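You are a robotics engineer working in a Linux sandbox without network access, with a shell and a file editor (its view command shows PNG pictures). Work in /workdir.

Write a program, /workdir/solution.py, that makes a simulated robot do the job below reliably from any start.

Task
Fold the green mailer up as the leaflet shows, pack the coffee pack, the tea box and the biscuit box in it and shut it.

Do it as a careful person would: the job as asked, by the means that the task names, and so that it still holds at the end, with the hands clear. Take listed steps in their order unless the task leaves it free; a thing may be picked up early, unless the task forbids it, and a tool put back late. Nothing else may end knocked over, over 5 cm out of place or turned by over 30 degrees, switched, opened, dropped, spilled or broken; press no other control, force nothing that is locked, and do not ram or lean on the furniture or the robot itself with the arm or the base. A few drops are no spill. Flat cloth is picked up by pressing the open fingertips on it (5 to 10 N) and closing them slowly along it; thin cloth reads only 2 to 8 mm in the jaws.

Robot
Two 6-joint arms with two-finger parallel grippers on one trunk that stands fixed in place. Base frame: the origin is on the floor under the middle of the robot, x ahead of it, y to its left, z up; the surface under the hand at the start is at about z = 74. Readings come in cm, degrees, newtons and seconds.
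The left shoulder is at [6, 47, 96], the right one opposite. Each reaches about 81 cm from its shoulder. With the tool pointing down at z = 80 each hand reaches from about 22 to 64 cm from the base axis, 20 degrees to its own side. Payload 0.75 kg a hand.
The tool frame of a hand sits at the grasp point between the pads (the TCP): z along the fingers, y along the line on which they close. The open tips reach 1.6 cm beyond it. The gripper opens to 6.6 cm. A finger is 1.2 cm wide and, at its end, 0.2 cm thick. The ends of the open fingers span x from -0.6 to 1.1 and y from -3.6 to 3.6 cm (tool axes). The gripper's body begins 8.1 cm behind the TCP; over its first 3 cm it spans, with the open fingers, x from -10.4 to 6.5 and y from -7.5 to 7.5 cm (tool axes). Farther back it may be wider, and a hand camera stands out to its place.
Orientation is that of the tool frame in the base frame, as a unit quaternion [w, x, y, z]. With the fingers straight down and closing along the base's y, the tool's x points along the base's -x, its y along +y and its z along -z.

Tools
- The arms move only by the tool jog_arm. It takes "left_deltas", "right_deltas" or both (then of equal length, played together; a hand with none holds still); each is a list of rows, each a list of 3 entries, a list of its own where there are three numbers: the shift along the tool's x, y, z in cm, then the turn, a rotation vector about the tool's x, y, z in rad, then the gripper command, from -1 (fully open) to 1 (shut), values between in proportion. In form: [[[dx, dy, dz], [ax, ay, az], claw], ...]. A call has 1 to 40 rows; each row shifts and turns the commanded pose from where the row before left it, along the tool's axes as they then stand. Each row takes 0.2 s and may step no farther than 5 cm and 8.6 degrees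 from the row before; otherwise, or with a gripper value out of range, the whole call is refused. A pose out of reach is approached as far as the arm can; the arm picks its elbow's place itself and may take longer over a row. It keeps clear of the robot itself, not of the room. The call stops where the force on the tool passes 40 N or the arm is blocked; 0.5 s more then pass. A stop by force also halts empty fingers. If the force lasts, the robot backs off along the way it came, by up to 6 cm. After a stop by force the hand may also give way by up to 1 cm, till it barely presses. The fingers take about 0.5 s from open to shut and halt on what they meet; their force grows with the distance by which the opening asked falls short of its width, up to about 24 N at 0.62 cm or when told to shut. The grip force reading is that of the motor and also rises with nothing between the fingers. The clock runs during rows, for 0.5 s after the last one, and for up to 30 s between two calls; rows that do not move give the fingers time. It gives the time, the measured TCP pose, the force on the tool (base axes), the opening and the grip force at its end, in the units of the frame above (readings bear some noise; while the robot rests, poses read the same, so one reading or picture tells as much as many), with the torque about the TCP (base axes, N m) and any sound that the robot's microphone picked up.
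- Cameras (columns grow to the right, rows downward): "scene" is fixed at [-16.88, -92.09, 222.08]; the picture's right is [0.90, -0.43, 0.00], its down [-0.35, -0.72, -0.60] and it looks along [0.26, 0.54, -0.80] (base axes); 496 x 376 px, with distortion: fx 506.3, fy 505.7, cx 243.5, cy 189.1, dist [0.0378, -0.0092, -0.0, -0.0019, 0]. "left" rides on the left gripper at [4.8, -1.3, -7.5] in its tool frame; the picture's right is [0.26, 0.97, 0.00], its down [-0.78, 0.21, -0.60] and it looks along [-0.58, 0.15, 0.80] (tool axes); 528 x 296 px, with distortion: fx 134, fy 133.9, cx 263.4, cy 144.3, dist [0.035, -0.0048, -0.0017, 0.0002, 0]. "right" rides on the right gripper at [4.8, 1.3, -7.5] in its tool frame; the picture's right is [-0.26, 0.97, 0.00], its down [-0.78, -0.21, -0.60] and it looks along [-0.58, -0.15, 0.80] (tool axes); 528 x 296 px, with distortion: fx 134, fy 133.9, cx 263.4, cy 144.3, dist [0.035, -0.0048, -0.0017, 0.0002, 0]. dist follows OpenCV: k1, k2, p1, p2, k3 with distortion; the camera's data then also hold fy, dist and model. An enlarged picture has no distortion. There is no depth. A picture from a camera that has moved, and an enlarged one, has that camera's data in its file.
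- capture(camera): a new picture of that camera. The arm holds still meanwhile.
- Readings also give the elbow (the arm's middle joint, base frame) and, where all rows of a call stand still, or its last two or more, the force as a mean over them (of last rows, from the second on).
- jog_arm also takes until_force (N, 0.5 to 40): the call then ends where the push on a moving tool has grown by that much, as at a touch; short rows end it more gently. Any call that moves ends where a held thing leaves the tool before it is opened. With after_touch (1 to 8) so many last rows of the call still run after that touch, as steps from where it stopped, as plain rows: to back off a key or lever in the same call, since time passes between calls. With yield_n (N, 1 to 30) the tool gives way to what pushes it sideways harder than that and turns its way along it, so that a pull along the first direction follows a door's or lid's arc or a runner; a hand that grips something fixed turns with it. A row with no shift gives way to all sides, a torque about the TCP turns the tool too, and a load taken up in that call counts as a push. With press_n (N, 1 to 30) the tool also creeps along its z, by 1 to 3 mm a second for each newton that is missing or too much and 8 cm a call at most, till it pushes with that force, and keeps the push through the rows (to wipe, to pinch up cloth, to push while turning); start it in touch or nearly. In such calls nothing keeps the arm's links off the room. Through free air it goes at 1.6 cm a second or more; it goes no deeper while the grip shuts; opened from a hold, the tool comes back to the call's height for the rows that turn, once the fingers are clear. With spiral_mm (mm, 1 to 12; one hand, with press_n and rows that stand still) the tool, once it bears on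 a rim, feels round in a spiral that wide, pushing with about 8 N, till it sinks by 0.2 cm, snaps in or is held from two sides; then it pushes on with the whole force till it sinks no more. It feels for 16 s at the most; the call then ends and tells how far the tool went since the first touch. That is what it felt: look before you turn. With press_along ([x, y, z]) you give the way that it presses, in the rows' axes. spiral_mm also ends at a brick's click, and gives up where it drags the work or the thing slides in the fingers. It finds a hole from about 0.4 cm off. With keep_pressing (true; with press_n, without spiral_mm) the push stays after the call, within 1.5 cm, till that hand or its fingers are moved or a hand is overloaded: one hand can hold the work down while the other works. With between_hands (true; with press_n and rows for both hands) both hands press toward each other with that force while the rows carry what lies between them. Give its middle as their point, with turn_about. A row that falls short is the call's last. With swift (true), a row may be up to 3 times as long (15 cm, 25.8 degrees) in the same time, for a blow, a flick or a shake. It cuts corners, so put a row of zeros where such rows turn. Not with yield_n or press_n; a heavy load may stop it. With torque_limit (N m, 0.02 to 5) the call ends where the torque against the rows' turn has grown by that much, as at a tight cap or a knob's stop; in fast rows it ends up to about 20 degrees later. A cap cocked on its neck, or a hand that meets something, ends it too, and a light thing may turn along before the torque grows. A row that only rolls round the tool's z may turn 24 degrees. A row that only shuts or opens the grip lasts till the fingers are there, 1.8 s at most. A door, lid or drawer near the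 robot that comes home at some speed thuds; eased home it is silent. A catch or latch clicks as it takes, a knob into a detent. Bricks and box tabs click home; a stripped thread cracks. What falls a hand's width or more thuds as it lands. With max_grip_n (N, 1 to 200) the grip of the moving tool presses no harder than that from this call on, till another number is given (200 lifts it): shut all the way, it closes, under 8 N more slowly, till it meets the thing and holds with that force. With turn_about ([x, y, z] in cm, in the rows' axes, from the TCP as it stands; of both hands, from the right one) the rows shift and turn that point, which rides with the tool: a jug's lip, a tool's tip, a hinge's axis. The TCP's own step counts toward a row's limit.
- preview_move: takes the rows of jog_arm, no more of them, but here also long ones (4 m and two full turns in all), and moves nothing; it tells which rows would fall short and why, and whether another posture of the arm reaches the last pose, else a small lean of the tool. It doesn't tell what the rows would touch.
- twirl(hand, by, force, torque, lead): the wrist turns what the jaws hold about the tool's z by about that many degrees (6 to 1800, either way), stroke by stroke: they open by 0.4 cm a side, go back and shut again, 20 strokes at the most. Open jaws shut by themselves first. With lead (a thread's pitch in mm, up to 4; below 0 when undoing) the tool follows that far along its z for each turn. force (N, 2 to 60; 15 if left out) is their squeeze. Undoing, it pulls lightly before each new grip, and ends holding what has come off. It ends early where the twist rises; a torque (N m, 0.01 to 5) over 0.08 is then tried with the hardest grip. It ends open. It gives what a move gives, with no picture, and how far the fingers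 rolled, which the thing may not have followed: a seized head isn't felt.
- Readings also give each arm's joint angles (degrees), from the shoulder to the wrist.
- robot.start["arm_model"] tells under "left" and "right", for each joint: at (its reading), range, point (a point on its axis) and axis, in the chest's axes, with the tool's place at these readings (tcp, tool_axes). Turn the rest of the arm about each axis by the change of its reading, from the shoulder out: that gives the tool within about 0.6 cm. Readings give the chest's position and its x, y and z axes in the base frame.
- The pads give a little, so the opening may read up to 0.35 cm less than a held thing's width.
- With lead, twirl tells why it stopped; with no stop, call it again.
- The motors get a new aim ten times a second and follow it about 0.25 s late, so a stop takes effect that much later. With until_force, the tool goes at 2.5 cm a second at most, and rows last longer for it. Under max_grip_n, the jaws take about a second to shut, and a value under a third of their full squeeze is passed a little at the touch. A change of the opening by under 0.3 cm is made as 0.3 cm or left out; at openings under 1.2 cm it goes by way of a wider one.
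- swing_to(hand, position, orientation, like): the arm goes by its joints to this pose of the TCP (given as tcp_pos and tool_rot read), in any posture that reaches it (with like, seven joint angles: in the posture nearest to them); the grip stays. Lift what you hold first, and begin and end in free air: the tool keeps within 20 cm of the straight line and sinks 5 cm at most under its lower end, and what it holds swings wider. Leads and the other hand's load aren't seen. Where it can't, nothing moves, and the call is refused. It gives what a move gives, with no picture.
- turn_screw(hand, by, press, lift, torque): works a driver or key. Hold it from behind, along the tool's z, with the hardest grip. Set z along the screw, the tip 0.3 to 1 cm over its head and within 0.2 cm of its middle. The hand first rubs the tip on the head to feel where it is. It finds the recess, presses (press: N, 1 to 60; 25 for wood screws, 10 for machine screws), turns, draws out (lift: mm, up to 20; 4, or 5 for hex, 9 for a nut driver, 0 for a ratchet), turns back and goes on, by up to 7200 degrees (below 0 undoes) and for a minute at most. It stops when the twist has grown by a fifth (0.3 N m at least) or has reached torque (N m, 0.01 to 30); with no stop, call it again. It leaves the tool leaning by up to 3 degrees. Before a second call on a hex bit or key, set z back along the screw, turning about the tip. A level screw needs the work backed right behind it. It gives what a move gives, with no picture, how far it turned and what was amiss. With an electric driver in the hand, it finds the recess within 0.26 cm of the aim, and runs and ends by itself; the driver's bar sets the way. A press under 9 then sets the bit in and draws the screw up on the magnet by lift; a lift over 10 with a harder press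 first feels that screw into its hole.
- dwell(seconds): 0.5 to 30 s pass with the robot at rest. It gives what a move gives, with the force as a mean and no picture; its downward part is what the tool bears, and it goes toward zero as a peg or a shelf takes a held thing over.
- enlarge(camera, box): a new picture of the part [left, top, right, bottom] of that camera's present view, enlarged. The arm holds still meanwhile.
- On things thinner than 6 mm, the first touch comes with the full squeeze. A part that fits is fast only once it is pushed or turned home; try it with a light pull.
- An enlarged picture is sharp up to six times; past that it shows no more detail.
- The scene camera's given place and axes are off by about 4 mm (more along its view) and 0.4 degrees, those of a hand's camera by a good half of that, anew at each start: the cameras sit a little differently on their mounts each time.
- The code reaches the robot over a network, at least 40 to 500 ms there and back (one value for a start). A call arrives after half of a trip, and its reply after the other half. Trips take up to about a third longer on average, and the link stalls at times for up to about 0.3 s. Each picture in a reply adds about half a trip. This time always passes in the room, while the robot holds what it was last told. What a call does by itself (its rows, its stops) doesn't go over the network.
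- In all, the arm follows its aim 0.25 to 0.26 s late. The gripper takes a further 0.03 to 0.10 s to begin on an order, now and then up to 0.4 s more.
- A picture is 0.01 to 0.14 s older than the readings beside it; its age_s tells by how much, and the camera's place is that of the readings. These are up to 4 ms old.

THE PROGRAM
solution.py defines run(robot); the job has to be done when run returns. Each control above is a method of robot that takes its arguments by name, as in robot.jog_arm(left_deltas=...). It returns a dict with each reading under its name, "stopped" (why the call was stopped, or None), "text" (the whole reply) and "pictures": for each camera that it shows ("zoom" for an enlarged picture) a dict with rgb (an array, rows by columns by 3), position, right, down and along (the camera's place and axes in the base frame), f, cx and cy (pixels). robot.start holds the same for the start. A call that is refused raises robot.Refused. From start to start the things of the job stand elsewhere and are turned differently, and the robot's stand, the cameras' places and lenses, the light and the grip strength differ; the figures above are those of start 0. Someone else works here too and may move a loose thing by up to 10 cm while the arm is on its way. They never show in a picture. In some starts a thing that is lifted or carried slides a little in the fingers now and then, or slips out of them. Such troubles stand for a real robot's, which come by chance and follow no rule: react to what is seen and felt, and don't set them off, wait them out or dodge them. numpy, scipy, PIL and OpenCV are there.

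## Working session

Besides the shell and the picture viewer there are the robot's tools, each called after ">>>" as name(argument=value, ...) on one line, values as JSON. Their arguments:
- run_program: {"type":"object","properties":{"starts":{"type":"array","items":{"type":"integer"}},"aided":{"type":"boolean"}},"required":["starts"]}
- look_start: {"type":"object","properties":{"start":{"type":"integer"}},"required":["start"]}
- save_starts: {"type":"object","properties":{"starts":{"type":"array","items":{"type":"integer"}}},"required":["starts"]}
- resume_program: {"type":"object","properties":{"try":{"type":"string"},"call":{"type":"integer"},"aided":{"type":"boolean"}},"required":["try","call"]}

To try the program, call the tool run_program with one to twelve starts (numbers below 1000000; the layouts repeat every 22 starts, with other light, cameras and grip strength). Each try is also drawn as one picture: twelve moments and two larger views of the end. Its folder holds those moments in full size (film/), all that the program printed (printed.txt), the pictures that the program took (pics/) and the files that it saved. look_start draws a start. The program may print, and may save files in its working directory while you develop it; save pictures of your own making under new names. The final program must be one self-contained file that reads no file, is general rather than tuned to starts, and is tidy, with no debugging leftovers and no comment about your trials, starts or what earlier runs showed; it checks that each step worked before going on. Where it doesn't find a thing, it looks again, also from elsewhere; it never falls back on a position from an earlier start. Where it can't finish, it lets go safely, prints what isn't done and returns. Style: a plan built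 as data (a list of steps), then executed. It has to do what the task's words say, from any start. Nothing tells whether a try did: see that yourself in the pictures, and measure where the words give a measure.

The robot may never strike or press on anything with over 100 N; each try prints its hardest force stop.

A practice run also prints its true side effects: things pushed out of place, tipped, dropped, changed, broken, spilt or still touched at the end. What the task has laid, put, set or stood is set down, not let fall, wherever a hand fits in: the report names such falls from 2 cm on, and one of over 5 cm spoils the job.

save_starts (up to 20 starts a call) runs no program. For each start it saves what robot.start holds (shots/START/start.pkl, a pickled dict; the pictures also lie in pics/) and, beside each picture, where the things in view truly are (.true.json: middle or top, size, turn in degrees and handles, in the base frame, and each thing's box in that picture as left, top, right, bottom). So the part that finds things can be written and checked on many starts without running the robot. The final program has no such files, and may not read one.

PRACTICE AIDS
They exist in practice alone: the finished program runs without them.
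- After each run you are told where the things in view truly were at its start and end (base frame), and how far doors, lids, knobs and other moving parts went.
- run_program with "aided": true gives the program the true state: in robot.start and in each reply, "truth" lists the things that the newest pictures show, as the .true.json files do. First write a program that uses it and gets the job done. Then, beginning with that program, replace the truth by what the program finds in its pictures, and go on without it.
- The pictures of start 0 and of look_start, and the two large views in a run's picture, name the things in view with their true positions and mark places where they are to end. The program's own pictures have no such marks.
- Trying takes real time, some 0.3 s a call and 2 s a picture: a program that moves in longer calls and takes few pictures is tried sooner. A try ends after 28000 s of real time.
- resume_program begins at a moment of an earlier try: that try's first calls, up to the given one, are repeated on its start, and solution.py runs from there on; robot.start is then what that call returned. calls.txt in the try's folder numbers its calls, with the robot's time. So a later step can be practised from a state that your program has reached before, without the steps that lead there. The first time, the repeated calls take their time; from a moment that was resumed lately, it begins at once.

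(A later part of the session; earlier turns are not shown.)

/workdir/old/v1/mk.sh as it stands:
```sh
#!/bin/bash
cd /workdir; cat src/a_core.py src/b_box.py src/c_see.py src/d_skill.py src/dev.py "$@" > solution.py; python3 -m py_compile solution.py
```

```bash
cd /workdir && wc -l src/*.py && cat mk.sh rs.sh lg.sh && cat x1.py
```

```text
  384 src/a_core.py
  163 src/b_box.py
  348 src/c_see.py
  305 src/d_skill.py
  127 src/dev.py
  203 src/e_fold.py
  261 src/f_pack.py
  127 src/g_plan.py
 1918 total
#!/bin/bash
# mk.sh [python lines for the dev build]; mk.sh final
cd /workdir; cat src/[a-g]_*.py > solution.py
if [ "$1" != final ]; then cat src/dev.py >> solution.py; for l in "$@"; do echo "$l" >> solution.py; done; fi
python3 -m py_compile solution.py
#!/bin/bash
# rs.sh "run call python" "run call python" ...
cd /workdir; L="DEV.resume=[]"
for a in "$@"; do read r n rest <<< "$a"; L="$L; DEV.resume.append(('/workdir/runs/$r/state_$(printf %03d $n).pkl',\"\"\"$rest \"\"\"))"; done
./mk.sh "$L"
#!/bin/bash
cd /workdir; for r in $(ls -d runs/[0-9]* | tail -n ${1:-1}); do echo "== $r"; cut -c1-${2:-200} $r/log.txt; done
def nudge(s,hand):
    def at(angle,v=7,gap=0.3):
        box=s.box.but({'back wall':angle,'lid':0}); return box.pose(box.spot('lid',14.5,v*SIDE[hand],-gap),mirrored(hand,lean(80,62,0)))
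    s.travel(hand,at(60,20)); s.rig.move({hand:at(60)})
    for a in (90,100,108):
        s.rig.move({hand:at(a)},step=1); s.rig.wait(3); s.rig.move({hand:at(60)},step=1); s.rig.wait(10); s.rig.wait(20)
    s.rig.move({hand:at(60,20)})
_roll=Job.roll_side
def roll(s,hand,place): DEV.split=0; nudge(s,hand); DEV.split=1; _roll(s,hand,place)
Job.roll_side=roll
```

```bash
cd /workdir && cat src/a_core.py src/b_box.py
```

```text
"""Folds a roll-end mailer from its flat blank, packs three goods in it and shuts it.

Lengths are in cm and angles in degrees. The box frame has its origin on the table under the
middle of the mailer's floor: u runs toward the lid, v to the left, w up.
"""
import re
from collections import Counter, namedtuple
from itertools import product

import cv2
import numpy as np
from scipy.ndimage import map_coordinates
from scipy.optimize import least_squares
from scipy.spatial import ConvexHull
from scipy.spatial.distance import cdist
from scipy.spatial.transform import Rotation

TABLE = 74.0
HANDS = ('left', 'right')
SIDE = {'left': 1, 'right': -1}
OTHER = {'left': 'right', 'right': 'left'}
OPEN, SHUT = -1.0, 1.0
X, Y, Z = np.eye(3)


class Trouble(Exception):
    """A step did not go as planned."""


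# ---------------------------------------------------------------- geometry

def vec(*a):
    return np.array(a, float)


def unit(v):
    return np.asarray(v, float) / np.linalg.norm(v)


def cos(deg):
    return np.cos(np.radians(deg))


def sin(deg):
    return np.sin(np.radians(deg))


def turn(axis, deg):
    """Matrix of a turn about an axis."""
    return cv2.Rodrigues(unit(axis) * np.radians(deg))[0]


def turn_by(degs):
    """Matrix of a rotation vector given in degrees."""
    return cv2.Rodrigues(np.radians(np.asarray(degs, float)))[0]


def rotvec(R):
    return Rotation.from_matrix(R).as_rotvec()


def lean(toward, deg, spin=0.0):
    """Fingers down, the wrist leaning by deg toward an azimuth, then rolled by spin.

    With no spin the jaws close level and the hand's camera is on the lower side."""
    d = vec(cos(toward), sin(toward), 0)
    z = -d * sin(deg) - Z * cos(deg)
    x = d * cos(deg) - Z * sin(deg)
    return np.column_stack([x, np.cross(z, x), z]) @ turn(Z, spin)


DOWN = lean(180, 0)


def tilt(toward_u, toward_v, roll=0.0):
    """Fingers down, rolled about the upright, then with the wrist leaning toward u and v.

    With no roll the jaws close along v and the hand's camera is on the side of -u."""
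    return turn_by([-toward_v, toward_u, 0]) @ turn(Z, roll) @ DOWN


def mirrored(hand, R):
    """Tool axes given for the left hand, for either hand."""
    m = np.diag([1.0, SIDE[hand], 1.0])
    return m @ R @ m


# push is the force, in newtons and base axes, that the fingertips are to exert on what they touch.
Pose = namedtuple('Pose', 'p R grip push', defaults=[np.zeros(3)])


def backed(pose, by):
    """The pose drawn back along the fingers."""
    return pose._replace(p=pose.p - by * pose.R[:, 2], push=np.zeros(3))


def shifted(pose, by):
    return pose._replace(p=pose.p + by, push=np.zeros(3))


def jaw_gap(grip):
    return 3.3 * (1 - grip)


def fingertip(grip=SHUT, finger=0):
    return vec(0.2, finger * (jaw_gap(grip) / 2 + 0.1), 1.6)


def grip_for(gap):
    return float(np.clip(1 - gap / 3.3, OPEN, SHUT))


# ---------------------------------------------------------------- arms

class Arm:
    """Kinematics of one arm, with the errors that part its true pose from its readings."""

    UPPER, FORE, HAND, CRANK = 30.59, 30.0, 20.0, 11.31
    LOW = vec(-170, -100, 5, -170, -100, -172)
    HIGH = vec(170, 68, 172, 170, 122, 172)
    TOOL = np.array([[0, 0, 1.0], [0, 1, 0], [-1, 0, 0]])
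    GIVE = vec(0.38, 0.2, 0.2, 0.45, 0.3, 0.8)  # degrees for one N m
    # Spread of the errors: joint zeros, stand's tilt, stand's place, camera's turn, camera's place.
    SPREAD = vec(1, 1.2, 1.2, 3, 2.5, 2.5, .3, .3, .3, .3, .15, .25, .25, .25, .22, .15, .25)

    def __init__(self, name):
        self.name = name
        self.mirror = np.diag([1.0, -SIDE[name], 1.0])
        self.shoulder = vec(6, 47 * SIDE[name], 96)
        self.errors = np.zeros(17)
        self.lag = Lag()

    def links(self, q):
        """Elbow, wrist, tool place and tool axes for joint angles."""
        rise, dip = 90 - q[1] - self.CRANK, q[1] + q[2] - 90
        out = vec(cos(q[0]), sin(q[0]), 0)
        elbow = self.UPPER * (out * cos(rise) + Z * sin(rise))
        wrist = elbow + self.FORE * (out * cos(dip) - Z * sin(dip))
        R = turn(Z, q[0]) @ turn(Y, dip) @ turn(X, q[3]) @ turn(Y, q[4]) @ turn(X, q[5]) @ self.TOOL
        m, s = self.mirror, self.shoulder
        return s + m @ elbow, s + m @ wrist, s + m @ (wrist + self.HAND * R[:, 2]), m @ R @ m

    def read_pose(self, q):
        return self.links(q)[2:]

    def true_pose(self, q, errors=None):
        e = self.errors if errors is None else errors
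        p, R = self.read_pose(q + e[:6])
        tilt = turn_by([e[6], e[7], 0])
        return self.shoulder + tilt @ (p - self.shoulder) + e[8:11], tilt @ R

    def joints_for(self, p, R, near=None, bend=0):
        """The readings at which the tool truly has this pose; None if there are none."""
        e, m = self.errors, self.mirror
        tilt = turn_by([e[6], e[7], 0]).T
        R = m @ tilt @ R @ m
        d = m @ tilt @ (p - e[8:11] - self.shoulder) - self.HAND * R[:, 2]
        reach, far = np.hypot(d[0], d[1]), np.linalg.norm(d)
        if far > self.UPPER + self.FORE - 0.1:
            return None
        swing = np.degrees(np.arctan2(d[1], d[0]))
        rise = np.degrees(np.arctan2(d[2], reach)
                          + np.arccos((self.UPPER ** 2 + far ** 2 - self.FORE ** 2) / (2 * self.UPPER * far)))
        dip = np.degrees(np.arctan2(self.UPPER * sin(rise) - d[2], reach - self.UPPER * cos(rise)))
        M = (turn(Z, swing) @ turn(Y, dip)).T @ R @ self.TOOL.T
        a, b, c = np.degrees([np.arctan2(M[1, 0], -M[2, 0]), np.arccos(np.clip(M[0, 0], -1, 1)),
                              np.arctan2(M[0, 1], M[0, 2])])
        wrists = [vec(a, b, c), vec(a % 360 - 180, -b, c % 360 - 180)]
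        if bend:
            wrist = wrists[bend < 0]
        elif near is None:
            wrist = min(wrists, key=lambda w: abs(w[0]))
        else:
            wrists = [w + 360 * np.round((near[3:] - w) / 360) for w in wrists]
            wrist = min(wrists, key=lambda w: np.abs(w - near[3:]).sum())
        shoulder = 90 - rise - self.CRANK
        q = np.r_[swing, shoulder, dip + 90 - shoulder, wrist] - e[:6]
        return q if (q > self.LOW).all() and (q < self.HIGH).all() else None

    def has_play(self, pose):
        """Whether a pose is reached with every joint well inside its range."""
        q = self.joints_for(pose.p, pose.R)
        return q is not None and np.minimum(q - self.LOW, self.HIGH - q).min() > 8

    def strain(self, q, push):
        """How far the joints' aim must lie beyond q for the fingertips to exert a force."""
        if not push.any():
            return np.zeros(6)
        work = [push @ (p + R @ fingertip()) for p, R in map(self.read_pose, [q, *(q + 0.01 * np.eye(6))])]
        return self.GIVE * (np.array(work[1:]) - work[0]) / np.radians(0.01) / 100

    def load(self, q):
        """Rough share of its full weight that each joint bears."""
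        dip = q[1] + q[2] - 90
        hand = self.mirror @ self.links(q)[3][:, 2]
        out, across = vec(cos(q[0]), sin(q[0]), 0), vec(-sin(q[0]), cos(q[0]), 0)
        elbow = 0.75 * cos(dip) + 0.25 * hand @ out
        return vec(0, 0.55 * sin(q[1] + self.CRANK) + 0.5 * elbow, elbow,
                   hand @ across * cos(dip), hand @ out * cos(q[3]), 0)


class Lag:
    """How far each joint comes to rest off its aim, by its load and the way it last went."""

    GUESS = np.array([[0, 0, -.15, 0], [.1, .5, -.5, -.5], [0, 0, -.45, 0],
                      [0, 0, -.2, 0], [0, 0, -.2, 0], [0, 0, -.3, 0]])
    TRUST = vec(0.3, 0.15, 0.5, 0.5)

    def __init__(self):
        self.weight = np.tile(np.diag(self.TRUST), (6, 1, 1))
        self.moment = self.GUESS * self.TRUST
        self.gain = self.GUESS.copy()

    @staticmethod
    def terms(load, way):
        return np.column_stack([np.ones(6), load, way, way * load])

    def expect(self, load, way):
        return (self.terms(load, way) * self.gain).sum(1)

    def learn(self, load, way, found):
        t = self.terms(load, way)
        self.weight += t[:, :, None] * t[:, None, :]
        self.moment += t * found[:, None]
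        self.gain = np.linalg.solve(self.weight, self.moment[:, :, None])[:, :, 0]


class Rig:
    """Moves the hands along true paths, making up for the arms' errors and friction."""

    ROWS = 40

    def __init__(self, robot):
        self.robot = robot
        self.arms = {h: Arm(h) for h in HANDS}
        self.now = robot.start
        self.aim, self.goal, self.push, self.way, self.turned_at = {}, {}, {}, {}, {}
        self.grip = {h: OPEN for h in HANDS}
        self.astray = set()
        self.clicks = 0
        for h in HANDS:
            self.adopt(h)

    def call(self, name, **args):
        try:
            reply = getattr(self.robot, name)(**args)
        except self.robot.Refused as refusal:
            raise Trouble(f'{name} was refused: {refusal}') from None
        if 'left_joint angles' in reply:
            self.now = reply
        self.clicks += sum(line.count('click') for line in reply['text'].splitlines() if line.startswith('heard'))
        return reply

    def wait(self, seconds):
        self.call('dwell', seconds=seconds)

    def joints(self, hand):
        return np.delete(np.array(self.now[hand + '_joint angles'], float), 2)

    def pose(self, hand):
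        """Where the tool truly is."""
        return Pose(*self.arms[hand].true_pose(self.joints(hand)), self.grip[hand])

    def tip(self, hand, finger=0):
        pose = self.pose(hand)
        return pose.p + pose.R @ fingertip(pose.grip, finger)

    def target(self, hand):
        """Where the tool was last sent."""
        return Pose(*self.arms[hand].true_pose(self.goal[hand]), self.grip[hand])

    def gap(self, hand):
        return self.now[hand + '_grip_width']

    def adopt(self, hand):
        """Takes the pose that is read, less its sag, as the pose that is commanded."""
        arm, q = self.arms[hand], self.joints(hand)
        self.aim[hand], self.goal[hand] = arm.read_pose(q - 0.8 * arm.lag.expect(arm.load(q), np.zeros(6))), q
        self.push[hand], self.way[hand], self.turned_at[hand] = np.zeros(3), np.zeros(6), q
        self.astray.add(hand)

    def swing(self, hand, q):
        """Sends an arm through free air by an absolute command, so that its aim is known exactly."""
        p, R = self.arms[hand].read_pose(q)
        reply = self.call('swing_to', hand=hand, position=p.tolist(), like=np.insert(q, 2, 0).tolist(),
                          orientation=np.roll(Rotation.from_matrix(R).as_quat(), 1).tolist())
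        self.adopt(hand)
        if reply['stopped']:
            raise Trouble(f"the {hand} arm was stopped: {reply['stopped']}")
        self.aim[hand], self.goal[hand] = (p, R), q
        self.astray.discard(hand)

    def solve(self, hand, pose, near=None, bend=0):
        q = self.arms[hand].joints_for(pose.p, pose.R, near, bend)
        if q is None:
            raise Trouble(f'the {hand} hand cannot reach {np.round(pose.p)}')
        return q

    def line(self, hand, q0, end, count):
        """Joint angles at so many even steps of the straight way to a pose."""
        p0, R0 = self.arms[hand].true_pose(q0)
        spin, qs = np.degrees(rotvec(R0.T @ end.R)), [q0]
        for t in np.linspace(0, 1, count + 1)[1:]:
            qs.append(self.solve(hand, Pose(p0 + (end.p - p0) * t, R0 @ turn_by(spin * t), end.grip), qs[-1]))
        return qs

    def rows_for(self, hand, qs, step, turn_step):
        """How many rows a way needs that is given by evenly spaced joint angles."""
        poses = [self.arms[hand].read_pose(q) for q in qs]
        return (len(qs) - 1) * max(max(np.linalg.norm(p1 - p) / step,
                                       np.degrees(np.linalg.norm(rotvec(R.T @ R1))) / turn_step,
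                                       np.abs(q1 - q).max() / 12)
                                   for (p, R), (p1, R1), q, q1 in zip(poses, poses[1:], qs, qs[1:]))

    def move(self, paths, step=3.0, turn_step=6.0, rest=0, **options):
        """Takes each hand through its poses in straight lines, the hands keeping pace."""
        paths = {h: [w] if isinstance(w, Pose) else list(w) for h, w in paths.items()}
        tracks = {h: [(self.goal[h], self.grip[h], self.push[h])] for h in paths}
        for i in range(max(map(len, paths.values()))):
            ends = {h: w[min(i, len(w) - 1)] for h, w in paths.items()}
            count = max(max(self.rows_for(h, self.line(h, tracks[h][-1][0], end, 6), step, turn_step),
                            np.linalg.norm(end.push - tracks[h][-1][2]) / 4, 1) for h, end in ends.items())
            count = int(np.ceil(count - 1e-3))
            for h, end in ends.items():
                q0, _, push0 = tracks[h][-1]
                pushes = np.linspace(push0, end.push, count + 1)
                tracks[h] += [(q, end.grip, push) for q, push in zip(self.line(h, q0, end, count), pushes)][1:]
        self.play({h: t[1:] + t[-1:] * rest for h, t in tracks.items()}, **options)

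    def steer(self, routes, grips, **options):
        """Takes each arm evenly through its sets of joint angles."""
        tracks = {h: [self.goal[h]] for h in routes}
        for i in range(max(map(len, routes.values()))):
            ends = {h: r[min(i, len(r) - 1)] for h, r in routes.items()}
            count = max(self.rows_for(h, np.linspace(tracks[h][-1], q, 13), 3.5, 7.0) for h, q in ends.items())
            for h, q in ends.items():
                tracks[h] += list(np.linspace(tracks[h][-1], q, int(count) + 2)[1:])
        self.play({h: [(q, grips[h], np.zeros(3)) for q in t[1:] + t[-1:]] for h, t in tracks.items()}, **options)

    def row(self, hand, goal, grip, push):
        """The row that takes a hand's joints on to their goal."""
        arm = self.arms[hand]
        q = goal + arm.strain(goal, push)
        went = q - self.turned_at[hand]
        moved = np.abs(went) > 0.1
        self.way[hand] = np.where(moved, np.sign(went), self.way[hand])
        self.turned_at[hand] = q - np.clip(went, -0.1, 0.1)
        p0, R0 = self.aim[hand]
        p, R = arm.read_pose(q - arm.lag.expect(arm.load(q), self.way[hand]))
        shift, spin = R0.T @ (p - p0), rotvec(R0.T @ R)
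        shift *= min(1, 4.95 / (np.linalg.norm(shift) + 1e-9))
        spin *= min(1, np.radians(8.5) / (np.linalg.norm(spin) + 1e-9))
        self.aim[hand] = p0 + R0 @ shift, R0 @ turn_by(np.degrees(spin))
        self.goal[hand], self.grip[hand], self.push[hand] = goal, grip, push
        return [shift.tolist(), spin.tolist(), float(grip)]

    def play(self, tracks, carrying=False, **options):
        """Sends the tracks as rows.

        Card that slips off a fingertip does not end them, and a push that comes out too hard is eased."""
        length, first, stops, ease = len(next(iter(tracks.values()))), 0, 0, 1.0
        while first < length:
            rows = {h + '_deltas': [self.row(h, q, grip, ease * push) for q, grip, push in t[first:first + self.ROWS]]
                    for h, t in tracks.items()}
            stopped = self.call('jog_arm', **rows, **options)['stopped']
            if not stopped:
                first += self.ROWS
                continue
            row, stops = re.search(r'row (\d+)', stopped), stops + 1
            first = min(first + (int(row[1]) - 1 if row else 0), length - 1)
            for h in HANDS:
                self.grip[h] = tracks.setdefault(h, [(self.goal[h], self.grip[h], self.push[h])] * length)[first][1]
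                self.adopt(h)
            hardest = max(np.linalg.norm(t[first][2]) for h, t in tracks.items() if OTHER[h] + ' hand)' not in stopped)
            if 'force on the tool' in stopped and ease * hardest > 15:
                ease *= 0.7
            elif 'left the tool' not in stopped or carrying or stops > 8:
                raise Trouble(f'an arm was stopped: {stopped}')

    def learn(self, hand):
        """Notes how far a hand at rest in free air is off its aim."""
        arm, goal = self.arms[hand], self.goal[hand]
        load, way = arm.load(goal), self.way[hand]
        arm.lag.learn(load, way, self.joints(hand) - goal + arm.lag.expect(load, way))


# ---------------------------------------------------------------- the mailer

CARD = 0.3
Panel = namedtuple('Panel', 'parent pivot axis outline')


def blank_panels():
    """The panels of the flat blank, each with the crease on which it hangs."""
    def both(half):
        return np.array(half + [(u, -v) for u, v in half[::-1]])

    notch = [(-12.45 + 1.07 * cos(a), 1.07 * sin(a)) for a in (15, 45, 70, 90)]
    corner = [(27.75 + 2.3 * sin(a), 6.45 + 2.3 * cos(a)) for a in (0, 22, 45, 68, 90)]
    ear = np.array([(6.45, 10.02), (6.47, 15.33), (6.87, 15.7), (10.65, 15.7), (11.95, 13.2), (12.13, 10.02)])
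    wing = np.array([(12.65, 9.25), (12.82, 10.08), (13.25, 10.92), (14.02, 11.92), (14.8, 12.58),
                     (16.12, 13.58), (17.7, 14.55), (21.87, 14.55), (23.72, 9.25)])
    outer = np.array([(-6.28, 10.3), (-6.28, 16.65), (6.28, 16.65), (6.28, 10.3)])
    top = np.array([(-5.85, 16.65), (-5.83, 17.32), (5.83, 17.32), (5.85, 16.65)])
    inner = np.array([(-5.83, 17.32), (-5.58, 23.42), (5.58, 23.42), (5.83, 17.32)])
    panels = {
        'floor': Panel(None, None, None, both([(-6.15, 10.3), (6.15, 10.3)])),
        'front wall': Panel('floor', (-6.15, 0), Y, both(notch + [(-12.45, 10.02), (-6.15, 10.02)])),
        'back wall': Panel('floor', (6.15, 0), -Y, both([(6.15, 10.02), (12.45, 10.02)])),
        'lid': Panel('back wall', (12.45, 0), -Y, both([(12.45, 9.25), (24.42, 9.25)])),
        'flap': Panel('lid', (24.42, 0), -Y, both([(24.42, 8.75)] + corner)),
    }
    for side, s in SIDE.items():
        panels[side + ' front ear'] = Panel('front wall', (0, s * 10.0), s * X, ear * (-1, s))
        panels[side + ' back ear'] = Panel('back wall', (0, s * 10.0), s * X, ear * (1, s))
        panels[side + ' wing'] = Panel('lid', (0, s * 9.18), s * X, wing * (1, s))
        panels[side + ' outer wall'] = Panel('floor', (0, s * 10.32), s * X, outer * (1, s))
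        panels[side + ' wall top'] = Panel(side + ' outer wall', (0, s * 16.62), s * X, top * (1, s))
        panels[side + ' inner wall'] = Panel(side + ' wall top', (0, s * 17.32), s * X, inner * (1, s))
    return panels


PANELS = blank_panels()
FOLDS = [name for name in PANELS if name != 'floor' and 'top' not in name]  # a wall's top bends as its inner wall does
HULLS = {name: ConvexHull(panel.outline).equations for name, panel in PANELS.items()}


class Thing:
    """Something that lies at a place: x, y and the turn of its u axis."""

    def __init__(self, place, height=TABLE):
        self.place = np.array(place, float)
        self.origin, self.R = vec(place[0], place[1], height), turn(Z, place[2])

    def point(self, *uvw):
        return self.origin + self.R @ vec(*uvw)

    def local(self, p):
        return (p - self.origin) @ self.R

    def pose(self, uvw, R, grip=SHUT, finger=0, push=(0, 0, 0)):
        """The tool pose that puts a fingertip at a point; point, axes and push in the thing's frame.

        finger is 1 or -1 for the finger on that side of the tool's y, 0 for the middle."""
        R = self.R @ R
        return Pose(self.point(*uvw) - R @ fingertip(grip, finger), R, grip, self.R @ vec(*push))

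    def on_the_way(self, place, count):
        """The thing at so many even steps of its way to a place."""
        return [self.at(p) for p in np.linspace(self.place, place, count + 1)[1:]]


class Mailer(Thing):
    """Where the mailer lies and how far each of its creases is folded."""

    name, base = 'mailer', 0.0

    def __init__(self, place, folds=None):
        super().__init__(place)
        self.folds = {**dict.fromkeys(FOLDS, 0.0), **(folds or {})}
        self.frames = {'floor': (self.R, self.origin)}
        for name, panel in list(PANELS.items())[1:]:
            R = turn(panel.axis, self.folds[name.replace('wall top', 'inner wall')])
            pivot = vec(*panel.pivot, CARD / 2)
            R0, t0 = self.frames[panel.parent]
            self.frames[name] = R0 @ R, t0 + R0 @ (pivot - R @ pivot)

    def at(self, place):
        return Mailer(place, self.folds)

    def but(self, folds):
        return Mailer(self.place, {**self.folds, **folds})

    def spot(self, panel, u, v, inward=0.0):
        """Where a point of the flat blank has got to, in the box frame."""
        R, t = self.frames[panel]
        return self.local(t + R @ vec(u, v, CARD / 2 + inward))

    def axes(self, panel):
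        """How a panel has turned, in the box frame."""
        return self.R.T @ self.frames[panel][0]

    def faces(self):
        return [t + PANELS[name].outline @ R[:, :2].T + R[:, 2] * CARD / 2 for name, (R, t) in self.frames.items()]

    def distance(self, points):
        """How far each point is from the nearest panel."""
        nearest = np.inf
        for name, (R, t) in self.frames.items():
            p, hull = (points - t) @ R, HULLS[name]
            beside = np.maximum((p[:, :2] @ hull[:, :2].T + hull[:, 2]).max(1), 0)
            nearest = np.minimum(nearest, np.hypot(beside, p[:, 2] - CARD / 2))
        return nearest


SIZES = {'tea box': (8.5, 5.0, 3.0), 'biscuit box': (9.0, 4.8, 2.6), 'coffee pack': (8.8, 5.2, 3.2)}


class Good(Thing):
    """One of the goods, with its length along u; base is the height of its bottom over the table."""

    def __init__(self, name, place, base=0.0, size=None):
        super().__init__(place, TABLE + base)
        self.name, self.base, self.size = name, base, vec(*(SIZES[name] if size is None else size))

    def at(self, place, base=None):
        return Good(self.name, place, self.base if base is None else base, self.size)

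    def corners(self):
        return self.origin + (np.array(list(product((-0.5, 0.5), (-0.5, 0.5), (0, 1)))) * self.size) @ self.R.T

    def faces(self):
        return [self.corners()]

    def distance(self, points):
        beyond = np.abs(self.local(points) - Z * self.size / 2) - self.size / 2
        return np.linalg.norm(np.maximum(beyond, 0), axis=1)


# ---------------------------------------------------------------- room to move

def hand_points(grip):
    """Points on the hull of a hand, in its tool frame."""
    half = jaw_gap(grip) / 2
    finger = [(0.2, 0.1, 1.6), *product((-1.3, 1.2), (0, 1.3), [-1]), *product((-2.3, 1.6), (0, 2.6), [-3.5]),
              *product((-2.9, 2.6), (0, 2.6), [-6])]
    return np.array([(x, s * (half + y), z) for x, y, z in finger for s in (1, -1)]
                    + list(product((-1.8, 1.8), np.linspace(-7.5, 7.5, 7), (-8.1, -10.3)))
                    + list(product((4, 6.5), (-2.5, 0, 2.5), (-7.3, -9.7)))
                    + list(product((-11.4, -8.5, -5.5), (-2.2, 2.2), (-8.4, -12)))
                    + list(product((-2.6, 2.6), (-2.6, 2.6), (-13, -16, -19, -22))))


def arm_points(arm, q, grip):
    """Points on the hull of a hand and its forearm, in the base frame."""
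    p, R = arm.true_pose(q)
    elbow, wrist = arm.links(q + arm.errors[:6])[:2]
    forearm = np.linspace(wrist, elbow, 8)[:, None] + 3.2 * np.vstack([np.eye(3), -np.eye(3)])
    return np.vstack([p + hand_points(grip) @ R.T, forearm.reshape(-1, 3)])


def room_distance(points):
    """How far each point is from the table, the robot's base plate, the leaflet and the side wall."""
    x, y, z = points.T
    plate = np.hypot(np.maximum(x - 17.2, 0), np.maximum(z - 84.2, 0)) + np.minimum(np.maximum(x - 17.2, z - 84.2), 0)
    leaflet = 0.83 * (62 + 0.68 * (z - TABLE) - x)
    return np.minimum.reduce([z - TABLE, plate, leaflet, 60 - y])
```

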